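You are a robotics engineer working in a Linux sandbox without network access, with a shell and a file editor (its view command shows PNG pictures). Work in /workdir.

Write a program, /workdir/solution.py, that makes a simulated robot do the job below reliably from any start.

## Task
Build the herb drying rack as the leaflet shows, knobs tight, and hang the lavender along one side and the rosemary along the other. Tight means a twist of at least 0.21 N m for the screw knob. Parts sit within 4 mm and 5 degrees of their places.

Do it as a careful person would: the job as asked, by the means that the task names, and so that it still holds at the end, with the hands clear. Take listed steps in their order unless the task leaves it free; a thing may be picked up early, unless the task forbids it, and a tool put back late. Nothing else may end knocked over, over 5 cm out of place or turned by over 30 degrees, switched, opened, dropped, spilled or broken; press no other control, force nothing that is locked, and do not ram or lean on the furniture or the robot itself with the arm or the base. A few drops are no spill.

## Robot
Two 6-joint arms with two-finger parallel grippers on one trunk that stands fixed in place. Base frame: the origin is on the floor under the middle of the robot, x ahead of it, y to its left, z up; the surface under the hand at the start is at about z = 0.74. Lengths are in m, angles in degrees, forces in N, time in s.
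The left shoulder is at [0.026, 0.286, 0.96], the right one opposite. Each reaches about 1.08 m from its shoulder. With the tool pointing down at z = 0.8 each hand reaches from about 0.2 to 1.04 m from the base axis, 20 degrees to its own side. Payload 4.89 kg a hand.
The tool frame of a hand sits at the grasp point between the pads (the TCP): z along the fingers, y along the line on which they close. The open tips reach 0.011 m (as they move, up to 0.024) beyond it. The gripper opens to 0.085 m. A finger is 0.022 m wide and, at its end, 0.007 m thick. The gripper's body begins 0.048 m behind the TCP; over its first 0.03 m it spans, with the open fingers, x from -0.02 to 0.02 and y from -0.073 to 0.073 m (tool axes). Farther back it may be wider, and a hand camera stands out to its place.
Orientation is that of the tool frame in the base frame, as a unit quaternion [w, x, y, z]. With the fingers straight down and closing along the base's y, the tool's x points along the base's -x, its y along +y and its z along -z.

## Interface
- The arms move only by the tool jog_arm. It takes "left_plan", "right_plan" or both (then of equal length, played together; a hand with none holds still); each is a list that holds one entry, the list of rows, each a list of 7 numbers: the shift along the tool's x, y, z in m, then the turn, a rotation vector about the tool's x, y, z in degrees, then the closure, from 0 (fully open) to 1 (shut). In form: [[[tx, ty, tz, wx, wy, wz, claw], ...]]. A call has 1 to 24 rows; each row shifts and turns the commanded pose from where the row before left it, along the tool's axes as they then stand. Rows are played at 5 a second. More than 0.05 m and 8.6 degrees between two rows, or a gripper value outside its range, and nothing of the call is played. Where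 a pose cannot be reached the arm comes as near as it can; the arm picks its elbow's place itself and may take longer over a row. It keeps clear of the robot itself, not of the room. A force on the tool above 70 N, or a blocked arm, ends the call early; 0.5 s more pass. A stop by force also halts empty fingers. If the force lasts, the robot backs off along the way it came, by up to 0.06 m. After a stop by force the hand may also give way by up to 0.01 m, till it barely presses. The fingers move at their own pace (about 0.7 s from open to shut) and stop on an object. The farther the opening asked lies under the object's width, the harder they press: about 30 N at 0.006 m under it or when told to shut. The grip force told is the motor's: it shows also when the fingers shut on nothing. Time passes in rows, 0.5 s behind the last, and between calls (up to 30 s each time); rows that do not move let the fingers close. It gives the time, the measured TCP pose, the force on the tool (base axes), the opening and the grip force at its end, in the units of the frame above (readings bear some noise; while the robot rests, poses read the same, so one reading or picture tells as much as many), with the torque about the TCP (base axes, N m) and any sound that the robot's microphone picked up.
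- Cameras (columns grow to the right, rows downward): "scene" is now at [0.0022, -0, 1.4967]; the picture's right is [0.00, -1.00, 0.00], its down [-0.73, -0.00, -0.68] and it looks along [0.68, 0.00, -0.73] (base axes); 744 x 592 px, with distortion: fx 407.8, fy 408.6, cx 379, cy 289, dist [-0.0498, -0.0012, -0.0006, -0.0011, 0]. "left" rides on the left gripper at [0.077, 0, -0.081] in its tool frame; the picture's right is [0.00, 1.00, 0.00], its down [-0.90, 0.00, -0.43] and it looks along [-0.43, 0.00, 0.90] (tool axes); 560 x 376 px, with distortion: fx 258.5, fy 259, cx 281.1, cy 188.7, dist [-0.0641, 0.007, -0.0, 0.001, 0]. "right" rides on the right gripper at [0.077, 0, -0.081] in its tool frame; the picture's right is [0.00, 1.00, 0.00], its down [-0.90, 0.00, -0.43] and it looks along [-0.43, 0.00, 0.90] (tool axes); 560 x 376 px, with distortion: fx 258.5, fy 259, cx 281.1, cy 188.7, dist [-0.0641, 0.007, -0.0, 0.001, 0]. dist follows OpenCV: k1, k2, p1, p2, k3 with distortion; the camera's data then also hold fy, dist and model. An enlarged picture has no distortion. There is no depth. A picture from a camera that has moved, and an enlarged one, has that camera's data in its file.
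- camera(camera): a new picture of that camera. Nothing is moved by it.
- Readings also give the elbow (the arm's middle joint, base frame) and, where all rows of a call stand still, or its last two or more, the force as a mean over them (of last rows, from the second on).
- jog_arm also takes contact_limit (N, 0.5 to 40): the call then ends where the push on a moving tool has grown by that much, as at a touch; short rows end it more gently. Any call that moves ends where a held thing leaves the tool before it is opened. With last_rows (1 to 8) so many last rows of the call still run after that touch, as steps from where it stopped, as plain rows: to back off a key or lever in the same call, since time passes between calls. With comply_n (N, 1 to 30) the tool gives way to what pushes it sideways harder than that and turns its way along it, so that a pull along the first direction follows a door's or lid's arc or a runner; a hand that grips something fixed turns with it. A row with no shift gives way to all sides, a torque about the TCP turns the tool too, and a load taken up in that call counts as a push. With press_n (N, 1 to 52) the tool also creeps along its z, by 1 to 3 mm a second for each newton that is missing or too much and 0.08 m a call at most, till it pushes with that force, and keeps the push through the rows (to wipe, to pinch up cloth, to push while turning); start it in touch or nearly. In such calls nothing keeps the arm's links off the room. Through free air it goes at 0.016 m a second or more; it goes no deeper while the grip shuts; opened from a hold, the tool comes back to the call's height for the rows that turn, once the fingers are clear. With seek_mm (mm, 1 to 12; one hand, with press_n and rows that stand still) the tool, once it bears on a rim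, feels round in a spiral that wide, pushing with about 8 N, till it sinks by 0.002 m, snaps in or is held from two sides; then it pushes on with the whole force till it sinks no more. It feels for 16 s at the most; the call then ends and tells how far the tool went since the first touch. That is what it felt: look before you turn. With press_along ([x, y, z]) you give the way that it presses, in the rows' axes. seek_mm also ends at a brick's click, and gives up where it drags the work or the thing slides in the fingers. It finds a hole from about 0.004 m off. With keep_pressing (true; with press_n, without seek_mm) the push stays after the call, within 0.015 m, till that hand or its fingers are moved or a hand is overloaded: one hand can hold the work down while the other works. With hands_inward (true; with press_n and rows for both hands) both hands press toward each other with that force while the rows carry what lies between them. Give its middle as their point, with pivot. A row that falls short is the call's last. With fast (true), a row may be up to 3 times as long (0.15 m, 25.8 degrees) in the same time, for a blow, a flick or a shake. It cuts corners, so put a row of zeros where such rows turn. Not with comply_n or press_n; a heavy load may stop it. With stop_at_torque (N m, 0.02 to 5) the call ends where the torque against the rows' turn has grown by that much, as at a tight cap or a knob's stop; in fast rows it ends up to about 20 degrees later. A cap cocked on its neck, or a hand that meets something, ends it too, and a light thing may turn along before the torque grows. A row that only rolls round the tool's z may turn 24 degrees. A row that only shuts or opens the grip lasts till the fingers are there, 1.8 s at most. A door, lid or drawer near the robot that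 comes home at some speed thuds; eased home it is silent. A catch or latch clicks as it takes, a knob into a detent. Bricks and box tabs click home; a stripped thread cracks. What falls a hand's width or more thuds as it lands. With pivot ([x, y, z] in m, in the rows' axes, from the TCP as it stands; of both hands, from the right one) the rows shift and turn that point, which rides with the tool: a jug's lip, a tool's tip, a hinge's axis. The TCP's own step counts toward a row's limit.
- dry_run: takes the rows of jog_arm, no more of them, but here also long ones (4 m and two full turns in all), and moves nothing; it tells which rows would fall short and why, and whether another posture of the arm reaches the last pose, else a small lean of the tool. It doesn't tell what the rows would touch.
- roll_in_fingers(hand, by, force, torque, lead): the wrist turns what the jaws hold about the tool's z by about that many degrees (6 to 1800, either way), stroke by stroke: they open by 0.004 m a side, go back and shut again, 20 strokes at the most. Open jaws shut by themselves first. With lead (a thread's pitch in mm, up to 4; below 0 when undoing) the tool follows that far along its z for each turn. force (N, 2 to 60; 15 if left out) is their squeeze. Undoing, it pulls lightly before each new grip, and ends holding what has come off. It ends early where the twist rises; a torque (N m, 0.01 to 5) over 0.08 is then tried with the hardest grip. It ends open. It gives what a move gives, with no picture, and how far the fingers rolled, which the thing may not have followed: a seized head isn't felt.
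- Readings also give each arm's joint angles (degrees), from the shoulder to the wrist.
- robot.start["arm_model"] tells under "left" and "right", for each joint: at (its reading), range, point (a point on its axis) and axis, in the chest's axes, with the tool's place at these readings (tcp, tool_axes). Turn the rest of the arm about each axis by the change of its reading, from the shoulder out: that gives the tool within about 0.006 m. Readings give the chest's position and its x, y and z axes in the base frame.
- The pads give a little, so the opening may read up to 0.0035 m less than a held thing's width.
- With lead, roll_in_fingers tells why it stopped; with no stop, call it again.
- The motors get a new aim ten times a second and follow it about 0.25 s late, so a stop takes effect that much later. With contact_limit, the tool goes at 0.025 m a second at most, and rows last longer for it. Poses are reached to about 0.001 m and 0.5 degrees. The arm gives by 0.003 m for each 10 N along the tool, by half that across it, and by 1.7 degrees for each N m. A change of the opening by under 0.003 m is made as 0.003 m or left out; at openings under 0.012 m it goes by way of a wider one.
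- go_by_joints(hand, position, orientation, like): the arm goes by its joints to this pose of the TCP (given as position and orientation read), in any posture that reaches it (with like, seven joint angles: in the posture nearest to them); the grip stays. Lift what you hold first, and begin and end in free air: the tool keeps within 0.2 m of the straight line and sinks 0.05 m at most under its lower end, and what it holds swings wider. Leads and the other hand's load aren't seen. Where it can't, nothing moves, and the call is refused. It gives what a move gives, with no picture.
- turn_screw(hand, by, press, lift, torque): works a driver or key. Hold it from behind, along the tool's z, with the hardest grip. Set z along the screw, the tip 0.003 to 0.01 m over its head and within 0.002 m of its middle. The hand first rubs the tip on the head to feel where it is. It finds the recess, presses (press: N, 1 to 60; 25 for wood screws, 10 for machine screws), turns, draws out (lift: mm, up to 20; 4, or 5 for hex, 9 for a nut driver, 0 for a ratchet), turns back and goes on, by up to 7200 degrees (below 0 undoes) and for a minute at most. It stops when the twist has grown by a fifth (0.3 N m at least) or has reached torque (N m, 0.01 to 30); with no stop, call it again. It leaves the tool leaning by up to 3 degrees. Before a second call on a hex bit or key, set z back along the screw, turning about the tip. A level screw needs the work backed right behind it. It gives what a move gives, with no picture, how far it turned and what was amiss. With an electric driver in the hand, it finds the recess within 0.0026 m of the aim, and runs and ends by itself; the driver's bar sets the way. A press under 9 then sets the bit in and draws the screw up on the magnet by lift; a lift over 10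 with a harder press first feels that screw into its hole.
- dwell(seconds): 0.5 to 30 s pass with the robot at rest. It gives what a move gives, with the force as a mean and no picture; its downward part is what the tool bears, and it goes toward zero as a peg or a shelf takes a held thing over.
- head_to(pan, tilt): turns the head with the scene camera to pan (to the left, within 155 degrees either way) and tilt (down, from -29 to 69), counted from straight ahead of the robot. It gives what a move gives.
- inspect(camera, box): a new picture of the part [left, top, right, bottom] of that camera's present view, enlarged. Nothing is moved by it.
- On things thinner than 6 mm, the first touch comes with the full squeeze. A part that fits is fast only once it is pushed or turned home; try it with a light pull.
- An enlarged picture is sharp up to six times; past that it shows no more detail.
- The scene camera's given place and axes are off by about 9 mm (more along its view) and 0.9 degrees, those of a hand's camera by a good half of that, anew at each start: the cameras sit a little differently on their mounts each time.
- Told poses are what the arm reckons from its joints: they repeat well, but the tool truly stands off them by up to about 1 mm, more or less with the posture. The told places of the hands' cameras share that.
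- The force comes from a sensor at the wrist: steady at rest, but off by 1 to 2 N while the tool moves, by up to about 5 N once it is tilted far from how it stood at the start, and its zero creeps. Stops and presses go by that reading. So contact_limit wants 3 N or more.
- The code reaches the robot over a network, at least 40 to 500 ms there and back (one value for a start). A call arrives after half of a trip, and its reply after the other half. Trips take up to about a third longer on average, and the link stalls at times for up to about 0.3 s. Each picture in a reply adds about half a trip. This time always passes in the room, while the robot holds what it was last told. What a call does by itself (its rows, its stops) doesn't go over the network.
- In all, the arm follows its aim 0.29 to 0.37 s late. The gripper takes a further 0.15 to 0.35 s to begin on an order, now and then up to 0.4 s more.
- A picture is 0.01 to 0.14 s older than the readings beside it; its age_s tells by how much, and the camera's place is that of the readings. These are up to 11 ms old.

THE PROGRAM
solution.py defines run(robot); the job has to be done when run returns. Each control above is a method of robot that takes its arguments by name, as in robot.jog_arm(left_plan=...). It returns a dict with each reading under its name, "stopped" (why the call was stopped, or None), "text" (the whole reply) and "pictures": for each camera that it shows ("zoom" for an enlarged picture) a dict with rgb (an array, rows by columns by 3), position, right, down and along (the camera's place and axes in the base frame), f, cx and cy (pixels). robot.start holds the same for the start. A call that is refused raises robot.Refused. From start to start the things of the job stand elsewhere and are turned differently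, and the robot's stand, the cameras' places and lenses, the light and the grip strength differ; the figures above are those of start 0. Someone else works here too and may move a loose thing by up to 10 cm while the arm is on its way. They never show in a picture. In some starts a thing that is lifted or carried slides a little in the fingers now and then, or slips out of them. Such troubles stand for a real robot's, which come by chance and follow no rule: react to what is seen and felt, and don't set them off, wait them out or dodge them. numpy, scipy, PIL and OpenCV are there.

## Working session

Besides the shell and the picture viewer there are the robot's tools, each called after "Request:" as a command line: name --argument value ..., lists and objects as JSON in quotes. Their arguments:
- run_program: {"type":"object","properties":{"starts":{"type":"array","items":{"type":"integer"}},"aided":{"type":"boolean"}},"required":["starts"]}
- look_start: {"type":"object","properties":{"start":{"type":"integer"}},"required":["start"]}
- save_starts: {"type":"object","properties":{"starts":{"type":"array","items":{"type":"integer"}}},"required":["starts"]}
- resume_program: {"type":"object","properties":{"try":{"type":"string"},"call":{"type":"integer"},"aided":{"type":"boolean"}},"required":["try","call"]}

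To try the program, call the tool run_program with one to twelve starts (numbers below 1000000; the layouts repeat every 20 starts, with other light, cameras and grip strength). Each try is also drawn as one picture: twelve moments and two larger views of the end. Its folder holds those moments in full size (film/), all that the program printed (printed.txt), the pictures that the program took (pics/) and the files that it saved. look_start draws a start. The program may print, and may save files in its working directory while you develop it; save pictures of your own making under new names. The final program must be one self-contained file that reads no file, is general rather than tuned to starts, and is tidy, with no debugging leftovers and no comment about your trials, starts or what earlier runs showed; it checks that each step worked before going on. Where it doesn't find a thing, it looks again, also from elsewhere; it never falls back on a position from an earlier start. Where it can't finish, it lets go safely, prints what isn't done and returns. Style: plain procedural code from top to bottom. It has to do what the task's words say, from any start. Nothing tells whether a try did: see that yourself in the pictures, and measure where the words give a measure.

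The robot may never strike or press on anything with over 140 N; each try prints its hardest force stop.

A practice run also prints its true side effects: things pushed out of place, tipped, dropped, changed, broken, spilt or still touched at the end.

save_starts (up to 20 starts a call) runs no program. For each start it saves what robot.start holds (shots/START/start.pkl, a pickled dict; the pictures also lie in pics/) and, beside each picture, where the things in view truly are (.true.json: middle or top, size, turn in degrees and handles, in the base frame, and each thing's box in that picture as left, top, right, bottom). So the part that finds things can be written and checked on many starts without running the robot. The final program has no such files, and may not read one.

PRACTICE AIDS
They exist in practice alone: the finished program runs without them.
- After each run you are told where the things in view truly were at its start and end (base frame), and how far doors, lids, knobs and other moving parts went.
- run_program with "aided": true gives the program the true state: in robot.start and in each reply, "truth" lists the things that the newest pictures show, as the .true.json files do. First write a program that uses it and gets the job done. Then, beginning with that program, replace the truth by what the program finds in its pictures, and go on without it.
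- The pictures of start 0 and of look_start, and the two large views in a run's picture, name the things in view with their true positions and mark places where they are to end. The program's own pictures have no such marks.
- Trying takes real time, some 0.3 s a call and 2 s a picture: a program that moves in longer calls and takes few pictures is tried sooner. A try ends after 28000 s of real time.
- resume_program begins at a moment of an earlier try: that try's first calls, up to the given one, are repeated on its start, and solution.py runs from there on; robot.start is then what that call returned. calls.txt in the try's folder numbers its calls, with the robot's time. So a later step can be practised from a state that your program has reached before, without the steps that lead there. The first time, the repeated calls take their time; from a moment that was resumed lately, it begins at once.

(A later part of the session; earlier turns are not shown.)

View /workdir/runs/010_start3/film.png

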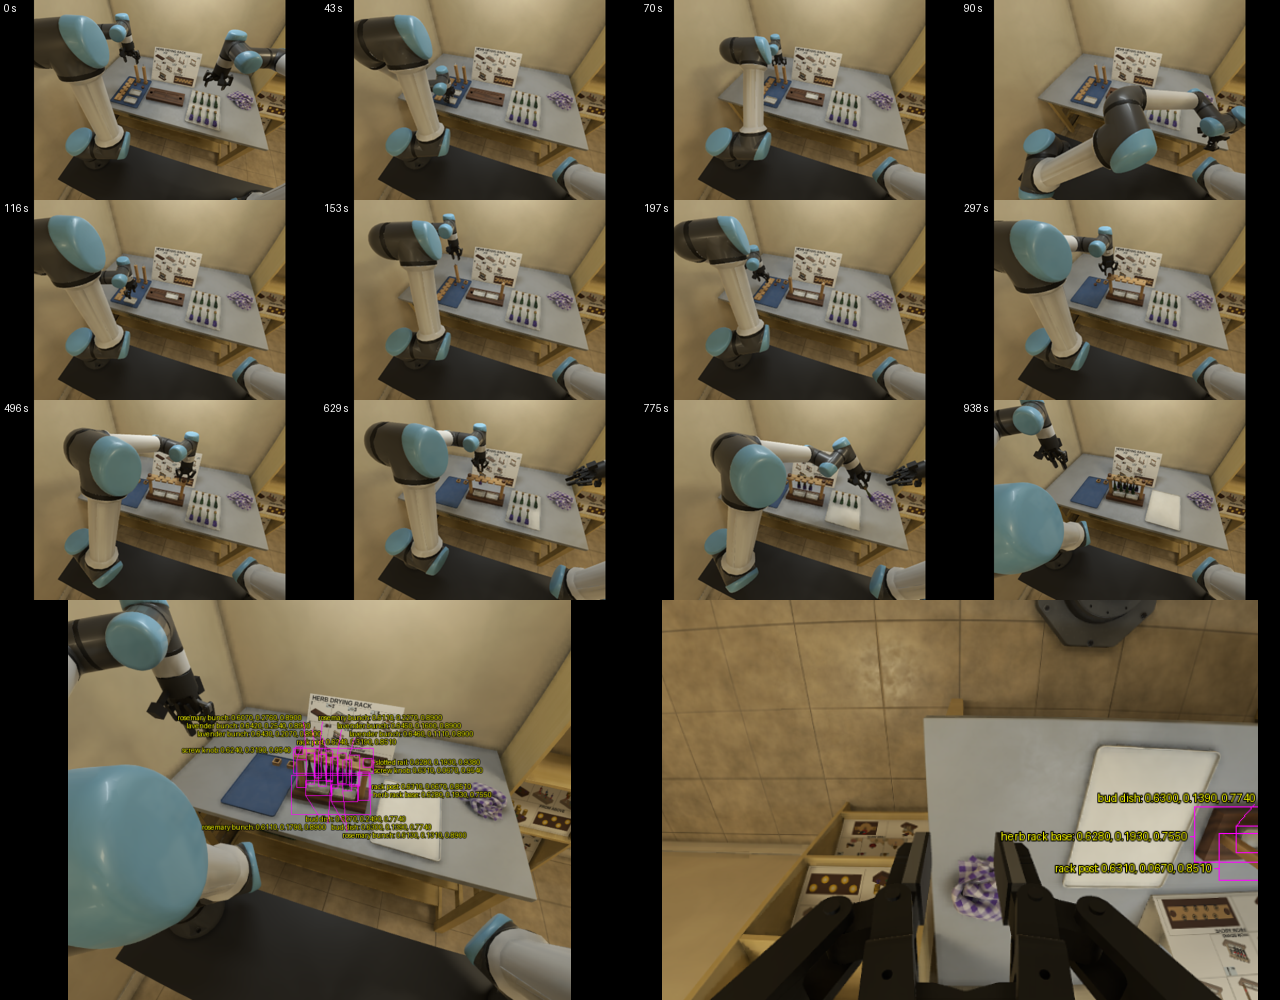

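```bash
cd /workdir; grep -vE "^  t=|^pic|^spot" runs/010_start3/log.txt | cut -c1-170
```

```text
pads right (np.float64(0.9803921568627451), array([-0.00119217,  0.00141662, -0.00787114, -0.07989483,  0.18747083, -0.03731001]))
pads left (np.float64(0.9901960784313726), array([ 0.00080703, -0.00129643,  0.00898859,  0.35965186, -0.23501797,  0.02467602]))
FIT base_outline sup=1.00 at=[627.1 195.5 768.6] yaw=-88.35 d=[-7.9  2.3 -1.4] [ 0.   0.5 -0.4]
cal [ 0.84 -1.87  9.14 -0.03 -0.24  0.05] 0.9787735849056604 [0.62733045 0.1941302  0.76873216] -88.3537597466989
STATE ready t=20.4
== dish 1 0 20.4
FIT dish_outline sup=1.00 at=[505.4 458.1 761.5] yaw=-89.96 d=[-3.1  0.4  0.7] [-0.   0.1  0. ]
TROUBLE the left hand was stopped: stopped in row 6 (left hand): the held thing left the tool; the commanded pose is now the measured one
== dish 1 1 47.0
FIT dish_outline sup=1.00 at=[595.5 458.2 761.8] yaw=-90.03 d=[-3.2  0.5  1. ] [-0.   0.1 -0. ]
FIT dish_outline sup=0.88 at=[629.1 138.7 819. ] yaw=-88.32 d=[ 0.4 -0.2 -0.2] [0.  0.2 0.1]
set_down [ 0.8 -0.2 -0.1]
confirm dish 1 [ 0.4  0.6 -0.1] [0.  0.6 0.1] 1.0
== dish -1 0 65.0
FIT dish_outline sup=0.27 at=[794.6 507.7 761.2] yaw=1.87 d=[-3.4 -4.4  0.4] [ 0.  -0.  -4.1]
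FIT dish_outline sup=0.18 at=[824.  417.6 762.6] yaw=-30.06 d=[4.4 5.5 1.9] [-0.  -0.1 -0.1]
FIT dish_outline sup=0.18 at=[816.8 500.4 785.9] yaw=33.29 d=[ 0.8  2.9 25.1] [0.  0.  3.3]
FIT dish_outline sup=0.50 at=[488.6 -28.5 757.5] yaw=0.94 d=[ 1.1 -3.5 -3.2] [0.  0.1 0.9]
FIT dish_outline sup=0.41 at=[539.  -28.6 758. ] yaw=-1.03 d=[ 1.5 -3.6 -2.7] [-0.   0.1 -1. ]
FIT dish_outline sup=0.30 at=[592.2 -26.9 760.7] yaw=-6.54 d=[ 4.6  1.1 -0.1] [ 0.   0.  -0.5]
FIT dish_outline sup=0.41 at=[ 467.2 -146.   761.2] yaw=-89.44 d=[-1.5  4.7  0.5] [ 0.1 -0.1  0.6]
FIT dish_outline sup=0.61 at=[ 535.5 -151.8  760.2] yaw=-91.70 d=[-3.2 -4.5 -0.6] [ 0.   0.3 -1.7]
FIT dish_outline sup=0.50 at=[ 543.  -126.6  755.9] yaw=-6.41 d=[ 0.   0.2 -4.3] [ 0.   0.  -0.4]
FIT dish_outline sup=0.59 at=[ 564.3 -194.1  759.9] yaw=-93.16 d=[-3.3  6.  -0.2] [-0.1  0.   2.8]
FIT dish_outline sup=0.59 at=[ 499.3 -116.2  758.8] yaw=-2.74 d=[ 6.   3.8 -1.4] [ 0.1 -0.   3.3]
FIT dish_outline sup=0.30 at=[ 439.7 -132.   758.3] yaw=-1.97 d=[ 4.2 -2.7 -1.9] [-0.  -0.1 -2. ]
FIT dish_outline sup=0.30 at=[ 427.2 -210.6  758.3] yaw=19.36 d=[-1.9 -3.3 -1.8] [ 0.  -0.1  1.4]
FIT dish_outline sup=0.57 at=[ 534.8 -150.2  768.6] yaw=-92.34 d=[-1.7 -0.7  8.4] [ 0.   0.2 -0.6]
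FIT dish_outline sup=0.55 at=[ 466.  -196.3  756.7] yaw=-91.44 d=[-1.2  3.5 -4.1] [ 0.   0.1 -1.4]
FIT dish_outline sup=0.45 at=[ 520.  -222.6  758.7] yaw=-9.78 d=[-4.9 -0.6 -2. ] [ 0.   0.  -3.8]
FIT dish_outline sup=0.29 at=[ 359.8 -182.   759.4] yaw=-90.01 d=[-3.  -0.2 -1.3] [ 0.   0.1 -0. ]
FIT dish_outline sup=0.48 at=[ 576.1 -221.9  758.9] yaw=-1.84 d=[ 1.1  3.1 -1.8] [-0.1  0.1 -1.8]
FIT dish_outline sup=0.76 at=[ 360.1 -332.   760.5] yaw=-90.03 d=[ 4.5  7.6 -0.2] [-0.   0.1 -0. ]
FIT dish_outline sup=0.61 at=[ 359.5 -325.6  783.2] yaw=-89.92 d=[-6.4 -0.6 22.8] [-0.   0.1  0.1]
TROUBLE the fingers did not shut on the dish
== dish -1 1 97.5
FIT dish_outline sup=0.57 at=[728.9 -34.  759. ] yaw=-1.98 d=[ 6.4 -4.  -1.8] [-0.  0. -2.]
FIT dish_outline sup=0.54 at=[672.  -54.2 762.6] yaw=-91.06 d=[-0.8 -3.   1.9] [-0.  -0.1 -1.1]
FIT dish_outline sup=0.34 at=[668.   -2.7 761.9] yaw=-64.04 d=[ 4.  -3.9  1.1] [ 0. -0.  2.]
FIT dish_outline sup=0.38 at=[ 704.2 -108.   761.9] yaw=-76.95 d=[-1.1  4.5  1.2] [-0.1 -0.   1. ]
FIT dish_outline sup=0.52 at=[ 715.8 -158.1  759.5] yaw=-94.13 d=[-3.9 -4.6 -1.3] [-0.1  0.1  1.9]
FIT dish_outline sup=0.48 at=[712.1 -33.4 759.3] yaw=-2.20 d=[-0.4 -0.9 -1.4] [-0.  -0.1 -2.2]
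FIT dish_outline sup=1.00 at=[504.8 459.3 761.5] yaw=-91.10 d=[-1.8 -0.2  0.8] [-0.   0.1 -1.1]
FIT dish_outline sup=0.89 at=[625.7 248.9 816.8] yaw=-88.74 d=[ 0.5 -0.2 -0.3] [-0.1  1.6 -0.1]
set_down [0.2 1.4 4.9]
confirm dish -1 [0.2 0.5 0.1] [-0.4  1.   0.3] 1.0
== post 1 0 130.2
FIT post_outline sup=0.90 at=[743.3 422.3 926.9] yaw=-1.53 d=[ 3.3 -0.2 -1.8] [-0.3  0.  -1.5]
FIT held_post_outline sup=1.00 at=[633.9  67.8 971.7] yaw=1.84 d=[ 2.  -0.1 -1.1] [ 0.2  0.6 -0. ]
set_down [ 0.6  0.2 -1.9]
confirm post 1 [ 0.8 -0.3 -0.3] [0.1 0.1 0.1] 0.78
== post -1 0 150.0
FIT post_outline sup=0.85 at=[743.7 497.5 927.3] yaw=-2.44 d=[ 3.7 -0.  -1.5] [-0.1  0.  -2.4]
FIT held_post_outline sup=0.97 at=[624.6 320.1 975.6] yaw=1.51 d=[0.3 0.1 3. ] [ 0.2  0.4 -0. ]
set_down [ 0.2 -0.8  1.6]
confirm post -1 [ 0.8 -0.2 -0.3] [ 0.1  0.1 -0.1] 0.81
== rail 0 0 167.9
FIT rail_outline sup=0.97 at=[618.  570.3 755.4] yaw=0.00 d=[-9.5  0.3  0.7] [ 0. -0.  0.]
TROUBLE the left hand was stopped: stopped in row 6 (left hand): the held thing left the tool; the commanded pose is now the measured one
== rail 0 1 181.3
FIT rail_outline sup=0.39 at=[630.2 573.  755.5] yaw=-0.81 d=[-9.8  0.5  0.8] [ 0.  -0.1 -0.8]
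FIT rail_outline sup=0.21 at=[745.5 518.9 750.9] yaw=-83.78 d=[-8.8  1.4 -3.8] [0.  0.1 0.2]
FIT rail_outline sup=0.49 at=[634.4 573.4 756.4] yaw=-0.94 d=[-5.6  0.9  1.7] [-0.  -0.2 -0.9]
FIT rail_outline sup=0.96 at=[618.6 573.6 755.7] yaw=-0.92 d=[-3.9  1.1  0.9] [ 0.1  0.  -0.9]
FIT rail_outline sup=0.97 at=[627.5 194.7 989.8] yaw=-88.51 d=[ 0.2 -0.2  0.1] [ 0.  0. -0.]
set_down [ 0.3  1.4 24.3]
FIT rail_outline sup=0.98 at=[628.1 194.2 988.2] yaw=-88.43 d=[ 0. -0.  0.] [-0.   0.1  0. ]
set_down [0.2 0.1 0.6]
FIT rail_outline sup=0.91 at=[628.9 194.3 943.8] yaw=-88.40 d=[-0.5  0.5  0.9] [-0.4  0.2  0. ]
confirm rail 0 [-0.5  0.5  0.9] [-0.4  0.2  0. ] 0.91
STATE rail t=219.2
== knob -1 0 219.2
FIT knob_outline sup=1.00 at=[675.7 422.6 760.2] yaw=0.00 d=[ 0.7  0.1 -3.5] [ 0.1 -0.1  0. ]
FIT knob_outline sup=0.86 at=[627.  319.7 996.2] yaw=-0.01 d=[ 2.3 -0.   1.4] [ 0. -0. -0.]
set_down [-0.2 -0.1  8.1]
confirm knob -1 [ 1.4 -0.3 -4.2] [-0. -0. -0.] 0.8
FIT rail_outline sup=0.88 at=[628.3 193.2 943.8] yaw=-88.28 d=[ 1.1 -0.5  0. ] [-0.2 -0.1  0.1]
== knob 1 0 414.0
FIT knob_outline sup=0.98 at=[690.  504.2 759.6] yaw=0.00 d=[-0.  -0.8 -4.1] [ 0.1 -0.1  0. ]
FIT knob_outline sup=0.79 at=[634.5  66.3 995. ] yaw=0.05 d=[1.8 0.1 2.1] [ 0.  -0.6 -0. ]
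set_down [ 0.4 -0.4  3.4]
confirm knob 1 [ 0.9  0.5 -3.7] [-0. -0.  0.] 0.85
FIT rail_outline sup=0.87 at=[628.2 193.3 943.8] yaw=-88.29 d=[-0.  -0.2 -0. ] [-0.1  0.  -0. ]
STATE knobs t=600.8
== lavender (1, -0.0615) 0 600.8
FIT bunch_outline sup=1.00 at=[ 594.3 -215.9  752.1] yaw=177.79 d=[-0.5  0.9 -3.2] [-2.2  1.2 -0. ]
FIT bunch_outline sup=0.56 at=[ 571.9 -170.2 1026.4] yaw=-0.00 d=[-1.2 -0.8  3.1] [-1.1  0.  -0. ]
FIT bunch_outline sup=0.85 at=[682.4 256.5 963.9] yaw=1.56 d=[ 0.1  0.3 -1.6] [ 0.1 -6.8  0. ]
TROUBLE the lavender does not go into its slot
== lavender (1, -0.0615) 1 632.4
FIT bunch_outline sup=0.86 at=[683.3 256.1 960.5] yaw=2.05 d=[ 0.7  0.1 -4.7] [-0.1  0.2 -0. ]
set_down [ 0.2 -0.2 -0.2]
confirm lavender (1, -0.0615) [-0.6 -0.7 -0.2] [ 0.3  1.3 -0. ] 0.78
== lavender (1, -0.0135) 0 637.4
FIT bunch_outline sup=0.97 at=[ 597.8 -103.7  752.2] yaw=177.87 d=[-0.4 -1.2 -2.2] [1.9 1.3 0. ]
FIT bunch_outline sup=0.62 at=[ 574.6 -174.4 1021.6] yaw=0.00 d=[ 1.9 -0.7 -3. ] [ 2.8 -0.   0. ]
FIT bunch_outline sup=0.76 at=[681.2 207.5 966.8] yaw=2.09 d=[-1.2 -0.6  0.5] [-0.4 -3.1 -0. ]
FIT bunch_outline sup=0.90 at=[642.3 207.1 966. ] yaw=1.92 d=[-1.2  0.2  0.8] [-0.5 -3.7 -0.1]
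set_down [ 0.2 -0.1 -0.7]
confirm lavender (1, -0.0135) [ 0.2  0.3 -0.3] [ 1.3  0.5 -0. ] 0.65
== lavender (1, 0.0345) 0 675.2
FIT bunch_outline sup=0.97 at=[ 595.9 -159.8  752.1] yaw=177.83 d=[-0.5 -0.2 -4.1] [-2.2  1.4 -0. ]
FIT bunch_outline sup=0.56 at=[ 571.2 -172.4 1024.9] yaw=-0.00 d=[-0.8 -1.5  0.5] [3.2 0.2 0. ]
FIT bunch_outline sup=0.83 at=[684.1 160.4 966.2] yaw=1.55 d=[ 0.1 -0.9 -0.6] [-0.6 -5.3 -0. ]
FIT bunch_outline sup=0.88 at=[644.4 159.5 965.6] yaw=1.54 d=[-0.6  0.1  0.2] [-0.1 -3.8 -0.1]
set_down [0.4 0.4 1.5]
confirm lavender (1, 0.0345) [ 0.4  0.7 -0.6] [-0.4 -0.2  0. ] 0.78
== lavender (1, 0.0825) 0 712.4
FIT bunch_outline sup=0.97 at=[599.4 -47.7 752.5] yaw=177.49 d=[-0.1  0.2 -3.1] [-2.5  1.5 -0. ]
FIT bunch_outline sup=0.60 at=[ 571.9 -168.4 1029.7] yaw=0.01 d=[-0.4 -1.8  7. ] [ 3.8 -0.2 -0. ]
TROUBLE the part slipped out of the fingers
== lavender (1, 0.0825) 1 742.0
FIT bunch_outline sup=0.96 at=[569.2 -29.9 752. ] yaw=-88.84 d=[-0.5  1.6 -2.4] [-0.8  1.4 -0. ]
FIT bunch_outline sup=0.60 at=[ 573.1 -174.5 1023.5] yaw=0.00 d=[ 0.2 -2.  -1.2] [ 4.4 -0.   0. ]
FIT bunch_outline sup=0.75 at=[685.4 112.1 965.9] yaw=1.77 d=[-0.3 -0.7 -0.7] [-0.3 -4.2 -0. ]
FIT bunch_outline sup=0.75 at=[646.3 111.  966.4] yaw=1.75 d=[-0.7 -0.   0.3] [-0.3 -2.6 -0. ]
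set_down [-0.4 -0.6  0.4]
confirm lavender (1, 0.0825) [-0.3 -0.1  0.3] [-0.   1.5 -0. ] 0.74
== rosemary (-1, -0.0615) 0 786.7
FIT bunch_outline sup=0.94 at=[ 764.2 -220.8  752.1] yaw=178.06 d=[-0.5  0.8 -3.3] [-1.9  1.1 -0. ]
FIT bunch_outline sup=0.68 at=[ 571.6 -171.4 1026.9] yaw=0.00 d=[-1.6 -2.1  4. ] [ 4.1 -0.  -0. ]
FIT bunch_outline sup=0.71 at=[576.1 129.1 961.5] yaw=1.87 d=[ 2.7 -0.8 -5.7] [-0.2  0.7  0. ]
FIT bunch_outline sup=0.80 at=[614.4 131.3 964.5] yaw=1.86 d=[ 0.7  0.1 -0.8] [-0.1  0.4  0. ]
set_down [ 0.5  0.2 -1.8]
confirm rosemary (-1, -0.0615) [-2.5  0.2  1.7] [ 0.5 -2.7 -0. ] 0.88
== rosemary (-1, -0.0135) 0 822.9
FIT bunch_outline sup=0.94 at=[ 765.9 -164.8  751.9] yaw=178.11 d=[-0.7 -0.2 -4.1] [-1.9  1.6 -0. ]
FIT bunch_outline sup=0.65 at=[ 573.6 -172.9 1023.6] yaw=0.00 d=[ 1.  -0.6 -0. ] [3.7 0.  0. ]
FIT bunch_outline sup=0.87 at=[571.2 177.5 965.8] yaw=1.66 d=[-0.1 -0.7 -1.1] [-0.3  0.5  0. ]
FIT bunch_outline sup=0.87 at=[611.5 178.8 965.5] yaw=1.63 d=[-0.3  0.2 -0.6] [-0. -4. -0.]
set_down [ 0.1 -0.4 -1.6]
confirm rosemary (-1, -0.0135) [-1.4  0.2 -0.1] [ 0.1  1.6 -0. ] 0.91
== rosemary (-1, 0.0345) 0 859.7
FIT bunch_outline sup=0.94 at=[769.3 -53.  752. ] yaw=177.96 d=[-0.6  0.5 -3.2] [-2.   1.6 -0. ]
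FIT bunch_outline sup=0.54 at=[ 573.3 -172.4 1023.9] yaw=0.00 d=[ 0.6 -1.  -0.1] [ 3.7 -0.1 -0. ]
FIT bunch_outline sup=0.74 at=[571.3 226.  966.1] yaw=1.73 d=[-0.2  0.4 -1.3] [ 0.1 -5.   0. ]
FIT bunch_outline sup=0.81 at=[609.8 226.7 967.6] yaw=1.70 d=[-1.5 -0.8  1.2] [-0.4 -0.9  0. ]
set_down [0.1 0.2 0.2]
confirm rosemary (-1, 0.0345) [-0.7  0.4 -0.2] [ 0.9  1.  -0. ] 0.88
== rosemary (-1, 0.0825) 0 896.9
FIT bunch_outline sup=0.91 at=[ 767.7 -109.1  752. ] yaw=177.98 d=[-0.6 -0.7 -2.4] [2.  1.4 0. ]
FIT bunch_outline sup=0.71 at=[ 574.4 -173.8 1022.9] yaw=0.00 d=[ 2.  -0.7 -1.9] [ 3.7 -0.1 -0. ]
FIT bunch_outline sup=0.81 at=[568.7 273.4 968.7] yaw=1.71 d=[-0.2 -0.5 -0.2] [-0.5  1.2  0. ]
FIT bunch_outline sup=0.85 at=[610.1 275.4 965.1] yaw=1.71 d=[ 0.8  0.2 -1.1] [ 0.1  1.  -0. ]
set_down [-0.   0.8 -2.9]
confirm rosemary (-1, 0.0825) [-2.   0.5 -0.5] [ 0.8  0.8 -0. ] 0.85
```

```bash
cd /workdir && f=runs/010_start3/log.txt; awk '/== dish 1 0/,/== dish 1 1/' $f | cut -c1-260; awk '/== rail 0 0/,/== rail 0 1/' $f | cut -c1-260;  awk '/== lavender \(1, -0.0615\) 0/,/== lavender \(1, -0.0135\) 0/' $f | cut -c1-220; awk '/== lavender \(1, 0.0825\) 0/,/== lavender \(1, 0.0825\) 1/' $f | cut -c1-220
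```

```text
== dish 1 0 20.4
  t=38 l p=[504.4 424.9 840.3] z=[0.2 0.1] yaw=-90.0 F=[-0.1, 1.0, 0.6] w=39.6 g=0  
pic 7 left f=231
spot dish [[0.97, 0.505, 0.455, 90.0], [0.923, 0.598, 0.455, 90.0], [0.219, 0.408, 0.435, 0.0], [0.195, 0.408, 0.497, 12.0], [0.102, 0.42, 0.385, 36.0], [0.062, 0.49, 0.405, 0.0]]
FIT dish_outline sup=1.00 at=[505.4 458.1 761.5] yaw=-89.96 d=[-3.1  0.4  0.7] [-0.   0.1  0. ]
  t=40 l p=[505.7 457.9 793.3] z=[0.1 0.1] yaw=-90.0 F=[0.1, 0.5, 0.1] w=66.7 g=0  
  t=41 l p=[505.3 457.5 768.3] z=[0.1 0.1] yaw=-90.0 F=[-0.1, 0.1, 0.6] w=66.7 g=0 {'contact_limit': 4.0} 
  t=43 l p=[505.5 457.6 768.6] z=[-0.2  0.1] yaw=-90.0 F=[-0.1, 1.0, 0.9] w=58.1 g=42  
  t=45 l p=[505.4 458.3 990.2] z=[-0.2  0.1] yaw=-90.0 F=[-0.3, 0.7, 0.2] w=0.0 g=16  ['stopped in row 6 (left hand): the held thing left the tool; the commanded pose is now the measured one']
TROUBLE the left hand was stopped: stopped in row 6 (left hand): the held thing left the tool; the commanded pose is now the measured one
  t=47 l p=[505.5 458.2 990.4] z=[-0.   0.1] yaw=-90.0 F=[0.1, 0.2, 0.2] w=68.4 g=0  
== dish 1 1 47.0
== rail 0 0 167.9
  t=171 l p=[619.9 568.1 839.8] z=[0. 0.] yaw=0.1 F=[0.2, 0.8, 0.0] w=40.1 g=0  
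pic 27 left f=231
spot rail [[0.24, 0.628, 0.57, 0.0]]
FIT rail_outline sup=0.97 at=[618.  570.3 755.4] yaw=0.00 d=[-9.5  0.3  0.7] [ 0. -0.  0.]
  t=174 l p=[617.6 570.7 790. ] z=[-0.1  0.1] yaw=0.1 F=[0.2, 0.2, 0.0] w=66.7 g=0  
  t=176 l p=[617.5 570.7 765.1] z=[-0.1  0.1] yaw=0.1 F=[0.1, 0.1, 0.1] w=66.7 g=0 {'contact_limit': 4.0} 
  t=177 l p=[618.  570.8 765.2] z=[-0.1  0.1] yaw=0.1 F=[0.4, 0.3, 0.2] w=58.1 g=43  
  t=179 l p=[617.8 570.2 997.6] z=[0.2 0.4] yaw=0.1 F=[-0.1, 0.4, 0.0] w=0.0 g=20  ['stopped in row 6 (left hand): the held thing left the tool; the commanded pose is now the measured one']
TROUBLE the left hand was stopped: stopped in row 6 (left hand): the held thing left the tool; the commanded pose is now the measured one
  t=181 l p=[618.6 570.6 997.7] z=[0.2 0.4] yaw=0.1 F=[0.3, 1.0, 0.0] w=67.9 g=0  
== rail 0 1 181.3
== lavender (1, -0.0615) 0 600.8
  t=604 r p=[ 580.3 -219.5  868.1] z=[-0.1 -0.1] yaw=0.1 F=[-0.1, -0.5, -0.7] w=40.1 g=0  
pic 42 right f=231
spot lavender [[0.714, 0.598, -0.215, 180.0], [0.598, 0.6, -0.16, 180.0], [0.446, 0.6, -0.1, 184.0]]
FIT bunch_outline sup=1.00 at=[ 594.3 -215.9  752.1] yaw=177.79 d=[-0.5  0.9 -3.2] [-2.2  1.2 -0. ]
  t=606 r p=[ 571.8 -214.4  794.9] z=[-1.7  0.1] yaw=-2.0 F=[0.3, -0.3, 0.2] w=30.7 g=0  
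  t=608 r p=[ 571.1 -214.7  770. ] z=[-1.7  0.1] yaw=-2.0 F=[0.4, -0.3, -0.1] w=30.7 g=0 {'contact_limit': 4.0} 
  t=610 r p=[ 572.1 -214.5  769.9] z=[-1.9  0.1] yaw=-2.0 F=[0.3, -0.5, -0.2] w=18.0 g=9  
  t=611 r p=[ 571.3 -214.5  839.7] z=[-1.9  0.1] yaw=-2.0 F=[0.2, -0.2, -0.7] w=18.0 g=9  
  t=615 r p=[ 573.  -200.  1019.6] z=[ 0.4 40.5] yaw=89.6 F=[-1.1, -1.5, -0.8] w=18.0 g=10  
  t=618 l p=[ 572.9 -141.  1055.2] z=[ -0.1 -40.3] yaw=-0.0 F=[1.9, 1.9, 1.2] w=40.8 g=0  
pic 43 left f=626
FIT bunch_outline sup=0.56 at=[ 571.9 -170.2 1026.4] yaw=-0.00 d=[-1.2 -0.8  3.1] [-1.1  0.  -0. ]
  t=619 l p=[ 571.9 -140.9 1053.1] z=[  0.3 -41.1] yaw=-0.3 F=[1.9, 2.4, 0.6] w=31.7 g=0  
  t=620 l p=[ 572.  -159.1 1036.8] z=[ -0.1 -41.2] yaw=0.0 F=[2.4, 2.5, 1.3] w=31.7 g=0 {'contact_limit': 4.0} 
  t=622 l p=[ 572.  -159.  1036.7] z=[ -0.1 -41.2] yaw=0.0 F=[2.1, 2.7, 1.1] w=18.0 g=12  
  t=623 r p=[ 572.9 -199.9 1019.4] z=[ 0.2 40.5] yaw=89.7 F=[-0.7, -1.1, -0.8] w=31.7 g=0  
  t=624 r p=[ 571.9 -284.  1103.7] z=[ 0.2 40.6] yaw=89.9 F=[-0.6, -0.9, -1.0] w=31.7 g=0  
  t=629 l p=[682.3 256.3 980.4] z=[ 0. -0.] yaw=1.6 F=[0.5, 0.6, 0.8] w=18.0 g=11  
pic 44 left f=259
FIT bunch_outline sup=0.85 at=[682.4 256.5 963.9] yaw=1.56 d=[ 0.1  0.3 -1.6] [ 0.1 -6.8  0. ]
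  t=630 l p=[667.1 255.7 981.8] z=[-6.8 -0.3] yaw=1.6 F=[0.7, 0.7, 0.6] w=18.0 g=11  
  t=631 l p=[658.4 255.6 982.6] z=[-6.8 -0.3] yaw=1.6 F=[0.3, 0.4, 0.1] w=18.0 g=11 {'contact_limit': 3.0} ['stopped in row 4 (left hand): the force on the tool changed by as much as was asked; the commanded pose now li'
  t=632 l p=[684.5 255.9 982.1] z=[-6.8 -0.3] yaw=2.0 F=[0.3, 0.4, 0.0] w=18.0 g=11  
TROUBLE the lavender does not go into its slot
== lavender (1, -0.0615) 1 632.4
pic 45 left f=285
FIT bunch_outline sup=0.86 at=[683.3 256.1 960.5] yaw=2.05 d=[ 0.7  0.1 -4.7] [-0.1  0.2 -0. ]
  t=634 l p=[643.9 254.9 985.7] z=[-6.2 -0.2] yaw=1.6 F=[1.0, 0.3, 0.9] w=18.0 g=11  
  t=635 l p=[643.9 254.9 979.8] z=[-6.3 -0.2] yaw=1.6 F=[0.7, 0.3, 1.2] w=18.0 g=11 {'contact_limit': 3.0} ['stopped in row 2 (left hand): the force on the tool changed by as much as was asked; the commanded pose now li'
set_down [ 0.2 -0.2 -0.2]
  t=636 l p=[643.9 254.9 979.8] z=[-6.3 -0.2] yaw=1.6 F=[0.3, 0.1, 0.5] w=27.1 g=0  
  t=637 l p=[ 644.1  254.9 1009.6] z=[-6.3 -0.2] yaw=1.6 F=[0.2, 0.3, 0.7] w=50.4 g=0  
pic 46 left f=703
confirm lavender (1, -0.0615) [-0.6 -0.7 -0.2] [ 0.3  1.3 -0. ] 0.78
== lavender (1, -0.0135) 0 637.4
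== lavender (1, 0.0825) 0 712.4
  t=717 r p=[587.3 -51.8 867. ] z=[0.3 0.1] yaw=-3.6 F=[0.1, -0.4, -0.4] w=31.7 g=0  
pic 57 right f=231
spot lavender [[0.71, 0.603, -0.048, 180.0]]
FIT bunch_outline sup=0.97 at=[599.4 -47.7 752.5] yaw=177.49 d=[-0.1  0.2 -3.1] [-2.5  1.5 -0. ]
  t=719 r p=[576.6 -46.7 794.7] z=[-1.6  0. ] yaw=-2.6 F=[0.3, -0.5, -0.2] w=31.7 g=0  
  t=721 r p=[576.5 -46.6 769.8] z=[-1.6  0. ] yaw=-2.6 F=[0.0, -0.3, 0.1] w=31.7 g=0 {'contact_limit': 4.0} 
  t=722 r p=[576.6 -46.6 769.8] z=[-1.6  0. ] yaw=-2.6 F=[0.3, -0.3, 0.1] w=18.0 g=10  
  t=723 r p=[576.2 -46.9 839.4] z=[-1.6  0. ] yaw=-2.6 F=[0.3, -0.8, -0.4] w=18.0 g=10  
  t=727 r p=[ 572.4 -200.3 1018.8] z=[-0.  40.4] yaw=90.0 F=[-0.3, -1.2, -0.6] w=18.0 g=10  
  t=730 l p=[ 570.8 -139.8 1057.2] z=[ -0.2 -40.5] yaw=0.0 F=[1.9, 1.8, 1.3] w=40.3 g=0  
pic 58 left f=638
FIT bunch_outline sup=0.60 at=[ 571.9 -168.4 1029.7] yaw=0.01 d=[-0.4 -1.8  7. ] [ 3.8 -0.2 -0. ]
  t=731 l p=[ 571.1 -141.8 1059.9] z=[  0.1 -37.7] yaw=-0.4 F=[1.6, 1.5, 0.5] w=31.2 g=0  
  t=733 l p=[ 571.2 -158.5 1041.3] z=[  0.1 -37.7] yaw=-0.4 F=[2.1, 1.8, 0.8] w=31.2 g=0 {'contact_limit': 4.0} 
  t=734 l p=[ 571.3 -158.4 1041.3] z=[  0.1 -37.6] yaw=-0.3 F=[2.2, 1.6, 1.5] w=17.5 g=8  
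  t=736 r p=[ 572.3 -200.2 1018.6] z=[-0.4 40.3] yaw=90.5 F=[-0.7, -1.3, -0.7] w=31.2 g=0  ['heard: thud, thud', 'stopped in row 1 (left hand): the held thing left the tool; the commanded pose is now the measured one']
  t=737 r p=[ 572.4 -284.7 1103.8] z=[-0.3 40.3] yaw=90.4 F=[-0.5, -1.6, -0.3] w=31.2 g=0  
  t=741 l p=[686.  112.4 981.8] z=[0.1 0.3] yaw=1.4 F=[0.5, -0.1, 0.4] w=15.1 g=0  
TROUBLE the part slipped out of the fingers
  t=742 l p=[685.9 112.4 982. ] z=[0.1 0.3] yaw=1.4 F=[0.7, 0.2, 0.3] w=29.3 g=0  
== lavender (1, 0.0825) 1 742.0
```

```bash
cd /workdir && grep -E "^pic|^==" runs/010_start3/log.txt | tail -52 | awk '{printf "%s | ", $0} END {print ""}' | sed 's/pic //g; s/ f=/:/g'; python3 dev/ov.py 010_start3/ 3 43r 43 58 44r 44 45 46r 46 60 2>&1 || python3 dev/ov.py /workdir/runs/010_start3 3 43r 43 58 44r 44 45 46r 46 60
```

```text
42 right:231 | 43 left:626 | 44 left:259 | == lavender (1, -0.0615) 1 632.4 | 45 left:285 | 46 left:703 | == lavender (1, -0.0135) 0 637.4 | 47 right:231 | 48 left:626 | 49 left:260 | 50 left:266 | 51 left:666 | == lavender (1, 0.0345) 0 675.2 | 52 right:231 | 53 left:631 | 54 left:262 | 55 left:281 | 56 left:696 | == lavender (1, 0.0825) 0 712.4 | 57 right:231 | 58 left:638 | == lavender (1, 0.0825) 1 742.0 | 59 scene:500 | 60 right:231 | 61 left:632 | 62 left:259 | 63 left:273 | 64 left:686 | == rosemary (-1, -0.0615) 0 786.7 | 65 right:231 | 66 left:626 | 67 left:258 | 68 left:278 | 69 left:692 | == rosemary (-1, -0.0135) 0 822.9 | 70 right:231 | 71 left:626 | 72 left:259 | 73 left:261 | 74 left:679 | == rosemary (-1, 0.0345) 0 859.7 | 75 right:231 | 76 left:629 | 77 left:260 | 78 left:278 | 79 left:683 | == rosemary (-1, 0.0825) 0 896.9 | 80 right:231 | 81 left:626 | 82 left:258 | 83 left:254 | 84 left:673 | 
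Traceback (most recent call last):
  File "/workdir/dev/ov.py", line 12, in <module>
    n=int(a.rstrip('r'));p=pickle.load(open(f'{d}/p{n:03d}.pkl','rb'));im=cv2.imdecode(p['png'],1)[...,::-1].copy()
                                       ~~~~^^^^^^^^^^^^^^^^^^^^^^^^^^
NotADirectoryError: [Errno 20] Not a directory: '/workdir/runs/010_start3/p081.pkl/p043.pkl'
```

View /tmp/a.png

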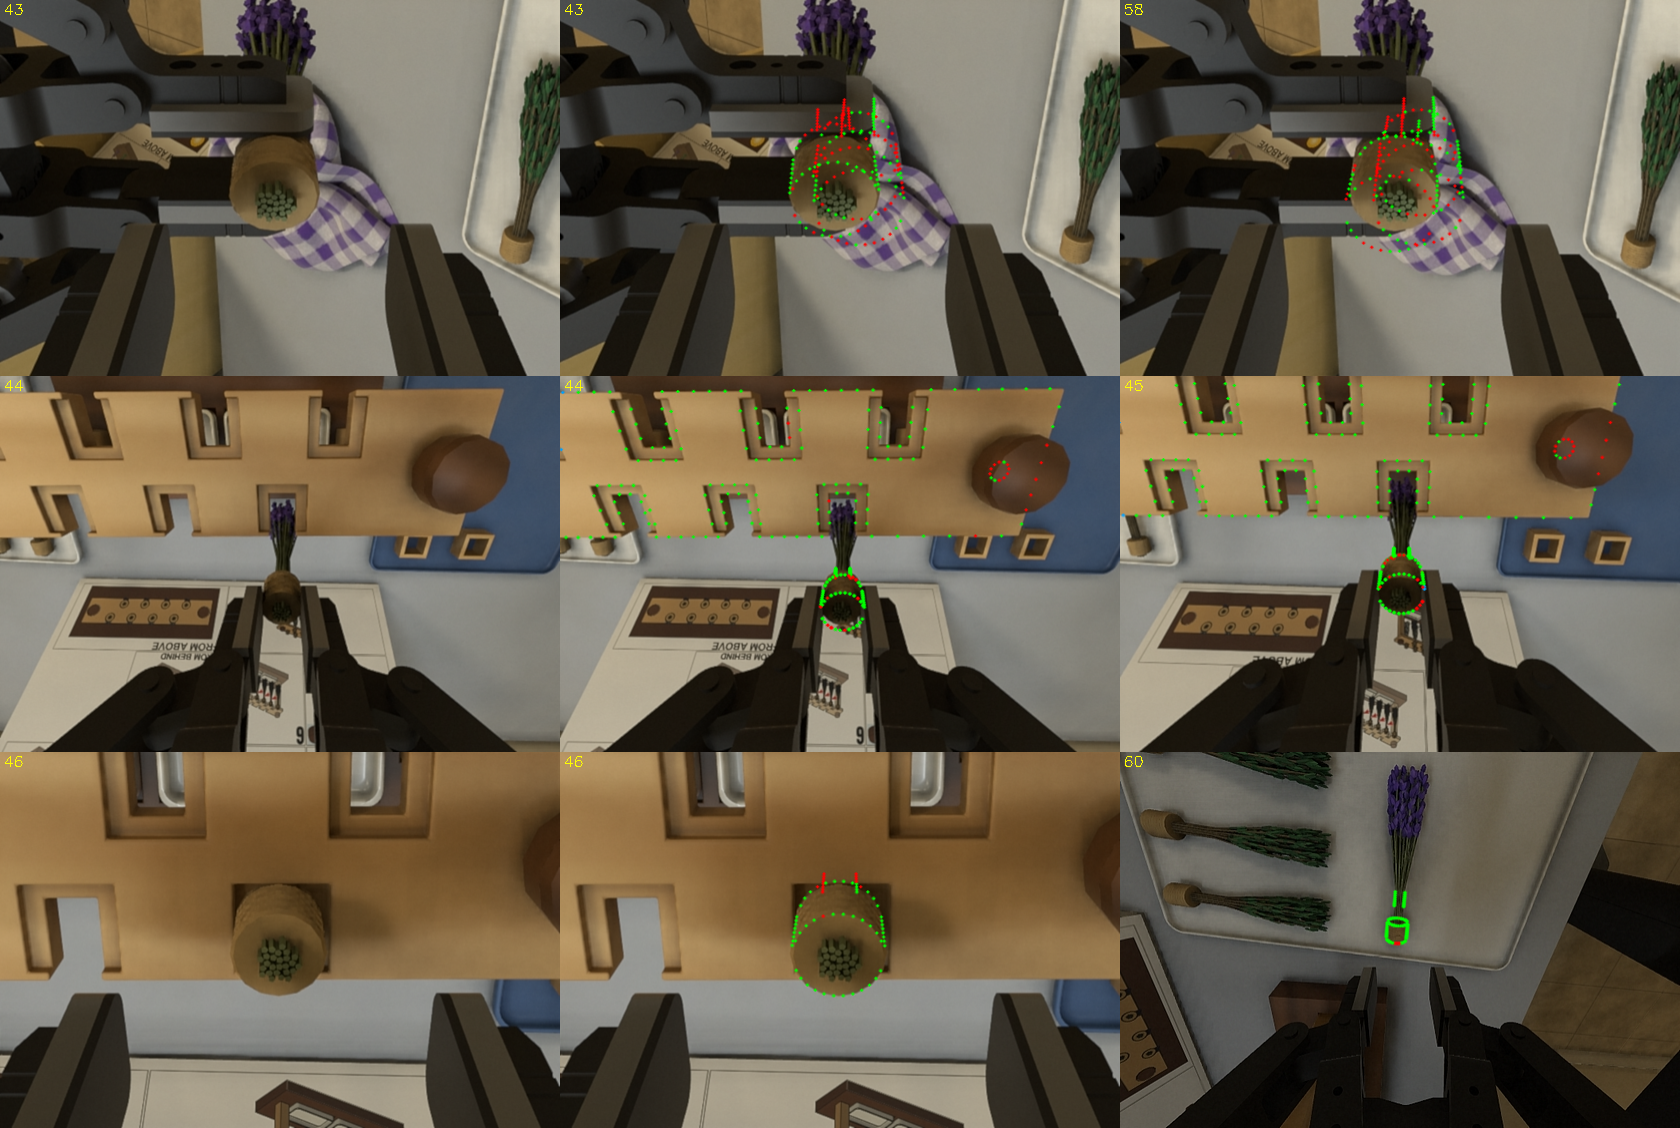

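```bash
cd /workdir && f=runs/010_start21/log.txt; awk '1;/== knob -1 0/{exit}' $f | grep -vE "^  t=|^pic|^spot" | cut -c1-150; awk '/== knob 1 0/,/== knob 1 3/' $f | cut -c1-250
```

```text
pads right (np.float64(1.0), array([ 0.00228636, -0.000275  ,  0.0117789 , -0.11627659,  0.021218  , -0.52732883]))
pads left (np.float64(1.0), array([ 0.00225273,  0.00441944,  0.00060315, -0.1558763 , -0.18769617,  0.19153549]))
FIT base_outline sup=0.88 at=[616.3  86.5 768.7] yaw=20.66 d=[-7.  -1.2 -1.3] [-0.   0.4  0.7]
cal [ 2.24  3.73  0.74 -0.56 -0.17  0.22] 0.9569160997732427 [0.61850273 0.08658181 0.76850137] 20.66273326844489
STATE ready t=17.9
== dish 1 0 17.9
FIT dish_outline sup=1.00 at=[507.4 382.6 762. ] yaw=-89.11 d=[-2.6 -0.1  1.5] [-0.   0.1  0.9]
FIT dish_outline sup=0.85 at=[670.7 106.4 817.1] yaw=20.32 d=[ 0.5 -0.1 -0.5] [ 0.1  0.1 -0.1]
set_down [-0.3 -0.1 -0.1]
confirm dish 1 [-0.3  0.4  1.3] [-0.2  0.3 -0.3] 1.0
== dish -1 0 53.8
FIT dish_outline sup=1.00 at=[597.3 384.  762. ] yaw=-89.25 d=[-1.5 -0.2  1.5] [-0.   0.2  0.7]
FIT dish_outline sup=0.80 at=[568.1  67.5 816.1] yaw=20.69 d=[ 0.7 -0.  -1.3] [0.  1.8 0.1]
set_down [ 0.7 -0.3  0.1]
confirm dish -1 [0.5 0.  1.3] [-0.   0.7 -0.1] 1.0
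== post 1 0 77.2
FIT post_outline sup=0.87 at=[745.9 350.2 926.4] yaw=0.31 d=[ 3.4  0.2 -2.1] [0.  0.  0.3]
FIT held_post_outline sup=1.00 at=[738.8 131.2 974.7] yaw=20.59 d=[2.2 0.  1. ] [-0.1  0.9  0. ]
set_down [ 0.2 -0.4 -0.4]
confirm post 1 [ 0.7 -0.3 -0.1] [0.2 0.1 0.1] 0.88
== post -1 0 96.2
FIT post_outline sup=0.78 at=[744.9 424.7 925.7] yaw=1.36 d=[ 4.9 -0.3 -2.8] [-0.1  0.1  1.4]
FIT held_post_outline sup=0.94 at=[504.1  42.4 973.3] yaw=20.68 d=[ 2.9 -0.1  0.8] [0.2 0.9 0. ]
set_down [ 1.1  0.  -1.4]
confirm post -1 [ 0.5 -0.2 -0. ] [ 0.3 -0.  -0.1] 0.93
== rail 0 0 116.3
FIT rail_outline sup=0.92 at=[618.7 495.7 755.2] yaw=0.71 d=[-6.3 -1.8  0.7] [0.  0.  0.7]
FIT rail_outline sup=0.93 at=[619.3  86.3 987.9] yaw=20.38 d=[ 0.1 -0.2 -0.7] [ 0.1 -0.1  0. ]
set_down [ 0.   0.5 -0.4]
FIT rail_outline sup=0.95 at=[618.9  87.  943.2] yaw=20.47 d=[-0.4  0.4  0.1] [ 0.8 -0.1  0. ]
confirm rail 0 [-0.4  0.4  0.1] [ 0.8 -0.1  0. ] 0.95
STATE rail t=139.6
== knob -1 0 139.6
== knob 1 0 341.5
  t=345 l p=[727.7 360.6 822.9] z=[ 0.  -0.1] yaw=0.1 F=[0.0, 0.1, 0.6] w=44.8 g=0  
pic 26 left f=231
spot knob [[0.997, 0.695, 0.362, 0.0], [0.15, 0.752, 0.315, 0.0], [0.144, 0.752, 0.402, 0.0], [0.11, 0.732, 0.34, 0.0]]
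FIT knob_outline sup=0.91 at=[694.1 360.8 759.8] yaw=0.00 d=[-0.9 -1.7 -3.7] [ 0.  -0.1  0. ]
  t=347 l p=[693.1 361.3 792.4] z=[-0.  -0.2] yaw=0.0 F=[0.1, 0.4, 0.3] w=36.7 g=0  
  t=349 l p=[692.9 361.2 767.1] z=[-0.  -0.2] yaw=0.0 F=[0.7, 0.5, -0.3] w=36.7 g=0 {'contact_limit': 4.0} 
  t=350 l p=[692.9 361.2 767.5] z=[-0.  -0.2] yaw=0.0 F=[0.3, 0.7, 1.0] w=27.3 g=33  
  t=354 l p=[ 732.8  135.7 1001.5] z=[-0.  -0.2] yaw=0.0 F=[0.1, 0.5, 0.1] w=27.3 g=34  
pic 27 left f=572
FIT knob_outline sup=0.96 at=[735.2 135.5 996.9] yaw=-0.02 d=[ 1.1 -0.1  2.8] [-0.   0.4  0. ]
  t=355 l p=[731.7 135.4 985.4] z=[ 0.5 -0. ] yaw=0.0 F=[0.1, 0.4, 0.4] w=27.3 g=34  
  t=356 l p=[731.9 135.4 980. ] z=[ 0.5 -0. ] yaw=0.0 F=[0.4, 0.5, 1.0] w=27.3 g=34 {'contact_limit': 3.0} ['stopped in row 4 (left hand): the force on the tool changed by as much as was asked; the commanded pose now li']
set_down [-0.1 -0.2 10.2]
  t=357 l p=[ 731.7  135.5 1000. ] z=[ 0.1 -0.1] yaw=0.0 F=[0.2, 0.4, 0.3] w=27.3 g=34  
pic 28 left f=565
FIT knob_outline sup=0.92 at=[733.7 135.5 995.4] yaw=0.01 d=[-0.1 -0.   0.3] [-0.  0.  0.]
  t=359 l p=[733.6 135.7 985.6] z=[ 0.2 -0.2] yaw=0.1 F=[-0.3, 0.8, 0.6] w=27.3 g=34  
  t=360 l p=[733.7 135.7 979.9] z=[ 0.1 -0.2] yaw=0.1 F=[0.1, 0.7, 1.7] w=27.3 g=34 {'contact_limit': 3.0} ['stopped in row 4 (left hand): the force on the tool changed by as much as was asked; the commanded pose now li']
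set_down [ 0.2  0.1 10.4]
  t=361 l p=[732.4 135.7 999.5] z=[ 0.6 -0.1] yaw=0.1 F=[0.4, 0.4, -0.5] w=27.3 g=34  
pic 29 left f=561
FIT knob_outline sup=0.96 at=[734.7 136.  994.2] yaw=0.00 d=[ 0.6  0.  -0.9] [ 0.  1. -0.]
  t=362 l p=[729.3 136.  986.1] z=[ 1.9 -0.3] yaw=0.0 F=[-0.3, 0.7, 0.6] w=27.3 g=34  
  t=364 l p=[729.8 135.8 980. ] z=[ 1.9 -0.3] yaw=0.0 F=[-0.2, 0.4, 0.9] w=27.3 g=34 {'contact_limit': 3.0} ['stopped in row 4 (left hand): the force on the tool changed by as much as was asked; the commanded pose now li']
set_down [-0.3  0.2  9.7]
  t=365 l p=[ 730.8  136.2 1000.4] z=[1.2 0.1] yaw=0.0 F=[0.9, 0.0, -0.1] w=27.3 g=34  
pic 30 left f=564
FIT knob_outline sup=0.93 at=[733.6 135.9 994.9] yaw=0.00 d=[-0.2 -0.   0.5] [ 0.  -0.1  0. ]
  t=366 l p=[732.  137.  984.9] z=[1.2 0. ] yaw=0.0 F=[0.2, 0.0, 0.6] w=27.3 g=34  
  t=368 l p=[732.4 137.  979.5] z=[1.2 0. ] yaw=0.0 F=[-0.1, 0.3, 1.5] w=27.3 g=34 {'contact_limit': 3.0} ['stopped in row 4 (left hand): the force on the tool changed by as much as was asked; the commanded pose now li']
set_down [0.7 0.1 9.8]
  t=369 l p=[730.9 135.9 999.4] z=[ 1.3 -0.4] yaw=0.0 F=[0.0, 0.7, -0.4] w=27.3 g=34  
pic 31 left f=561
FIT knob_outline sup=1.00 at=[734.4 135.6 993.7] yaw=0.01 d=[ 0.8  0.  -1.1] [-0.   1.6 -0. ]
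  t=370 l p=[730.4 134.1 987. ] z=[ 2.8 -0.2] yaw=0.1 F=[0.2, 0.2, 0.3] w=27.3 g=34  
  t=371 l p=[730.1 134.1 979.6] z=[ 2.8 -0.2] yaw=0.1 F=[0.2, -0.2, 0.9] w=27.3 g=34 {'contact_limit': 3.0} ['stopped in row 4 (left hand): the force on the tool changed by as much as was asked; the commanded pose now li']
set_down [-0.6 -0.2  8.8]
  t=413 l p=[735.8 134.9 983.4] z=[ 3.2 -0. ] yaw=19.9 F=[0.0, 0.6, 0.5] w=0.0 g=27 roll ['heard: thud', 'fingers rolled: 430.0', 'strokes: 3', 'stopped: the grip shut on nothing']
  t=417 l p=[ 734.5  134.6 1013.5] z=[ 3.1 -0.1] yaw=0.2 F=[0.2, 0.3, 0.6] w=44.8 g=0  
pic 32 left f=761
confirm knob 1 [-0.8  2.1 -1.9] [ 0.  0. -0.] 0.0
TROUBLE the knob does not sit in its place
== knob 1 1 417.3
  t=419 l p=[ 773.   138.5 1022.2] z=[ 0.4 -0.1] yaw=0.2 F=[-0.4, 1.2, 0.2] w=44.8 g=0  
pic 33 left f=231
spot knob [[0.299, 0.771, 0.018, 0.0], [0.222, 0.718, 0.228, 0.0], [0.198, 0.761, 0.09, 0.0], [0.187, 0.806, 0.133, 0.0], [0.182, 0.766, 0.16, 0.0], [0.175, 0.798, 0.18, 0.0]]
FIT knob_outline sup=0.54 at=[770.8 152.9 964.5] yaw=-0.00 d=[ 4.8 -7.2  1.5] [-0. -0. -0.]
FIT knob_outline sup=0.54 at=[763.7  92.6 963.8] yaw=0.00 d=[2.7 2.5 0.9] [ 0. -0.  0.]
FIT knob_outline sup=0.61 at=[807.7 130.5 965.6] yaw=0.00 d=[ 1.8 -2.   2.6] [ 0. -0.  0.]
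  t=420 l p=[ 847.3  129.9 1026.3] z=[-0.  -0.2] yaw=-0.3 F=[0.1, 0.6, -0.3] w=44.8 g=0  
pic 34 left f=231
spot knob [[0.316, 0.805, 0.088, 0.0], [0.314, 0.808, 0.016, 0.0], [0.233, 0.77, 0.116, 0.0], [0.183, 0.798, 0.143, 0.0], [0.161, 0.758, 0.151, 0.0]]
FIT knob_outline sup=0.57 at=[800.6 144.5 963.6] yaw=-0.00 d=[ 2.9  1.5 -2. ] [ 0. -0. -0.]
FIT knob_outline sup=0.52 at=[765.9 112.7 964.2] yaw=0.00 d=[-4.4 -2.8 -1.3] [ 0. -0.  0.]
FIT knob_outline sup=0.61 at=[809.3  86.2 964.9] yaw=0.00 d=[ 4.  -1.8 -0.7] [ 0. -0.  0.]
  t=422 l p=[ 849.5   86.4 1024.2] z=[ 1.7 -0.7] yaw=-0.1 F=[0.3, 0.8, 0.5] w=44.8 g=0  
pic 35 left f=231
spot knob [[0.306, 0.809, -0.006, 0.0], [0.302, 0.804, 0.066, 0.0], [0.249, 0.764, 0.091, 0.0], [0.169, 0.807, 0.131, 0.0]]
FIT knob_outline sup=0.57 at=[801.4  64.5 964.3] yaw=0.00 d=[-2.9 -1.8 -0.6] [-0.1  0.  -0. ]
FIT knob_outline sup=0.52 at=[806.5 126.8 965.8] yaw=-0.00 d=[-0.3 -4.4  0.9] [-0. -0. -0.]
FIT knob_outline sup=0.65 at=[758.2  85.8 964.3] yaw=-0.00 d=[-6.  -5.4 -0.6] [-0. -0. -0.]
  t=424 l p=[758.7  85.4 996.4] z=[0.1 0.1] yaw=59.8 F=[0.3, 0.5, 0.2] w=36.7 g=0  
  t=426 l p=[758.7  85.4 971.9] z=[0.1 0.1] yaw=59.8 F=[0.0, 0.7, 0.6] w=36.7 g=0 {'contact_limit': 4.0} 
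  t=428 l p=[758.7  85.5 972. ] z=[0.1 0.1] yaw=59.8 F=[0.5, 0.3, 0.5] w=0.0 g=27  
  t=429 l p=[758.7  85.5 972. ] z=[0.1 0.1] yaw=59.8 F=[0.2, 0.6, 0.9] w=36.7 g=0  
TROUBLE the fingers did not shut on the knob
== knob 1 2 429.1
  t=433 l p=[ 398.   499.1 1147.4] z=[-0.  -0.3] yaw=0.3 F=[0.3, 0.1, 0.3] w=36.7 g=0  
  t=433 r p=[ 400.1 -500.  1148.7] z=[-0.1 -0.1] yaw=-0.1 F=[0.1, -0.5, -0.2] w=40.0 g=0  
pic 36 scene f=510
spot knob []
  t=436 l p=[ 626.8  350.3 1097.9] z=[-0.1 -0. ] yaw=0.4 F=[0.3, 0.4, 0.6] w=36.7 g=0  
pic 37 left f=231
spot knob [[0.282, 0.795, 0.142, 0.0], [0.217, 0.733, 0.352, 0.0], [0.189, 0.755, 0.415, 0.0], [0.181, 0.748, 0.332, 0.0], [0.171, 0.755, 0.44, 0.0]]
  t=439 l p=[843.1 140.9 856.3] z=[-2.4 -1.7] yaw=0.2 F=[-6.4, 4.1, 52.5] w=36.7 g=0  
TROUBLE the left hand fell short of its goal
== knob 1 3 439.4
```

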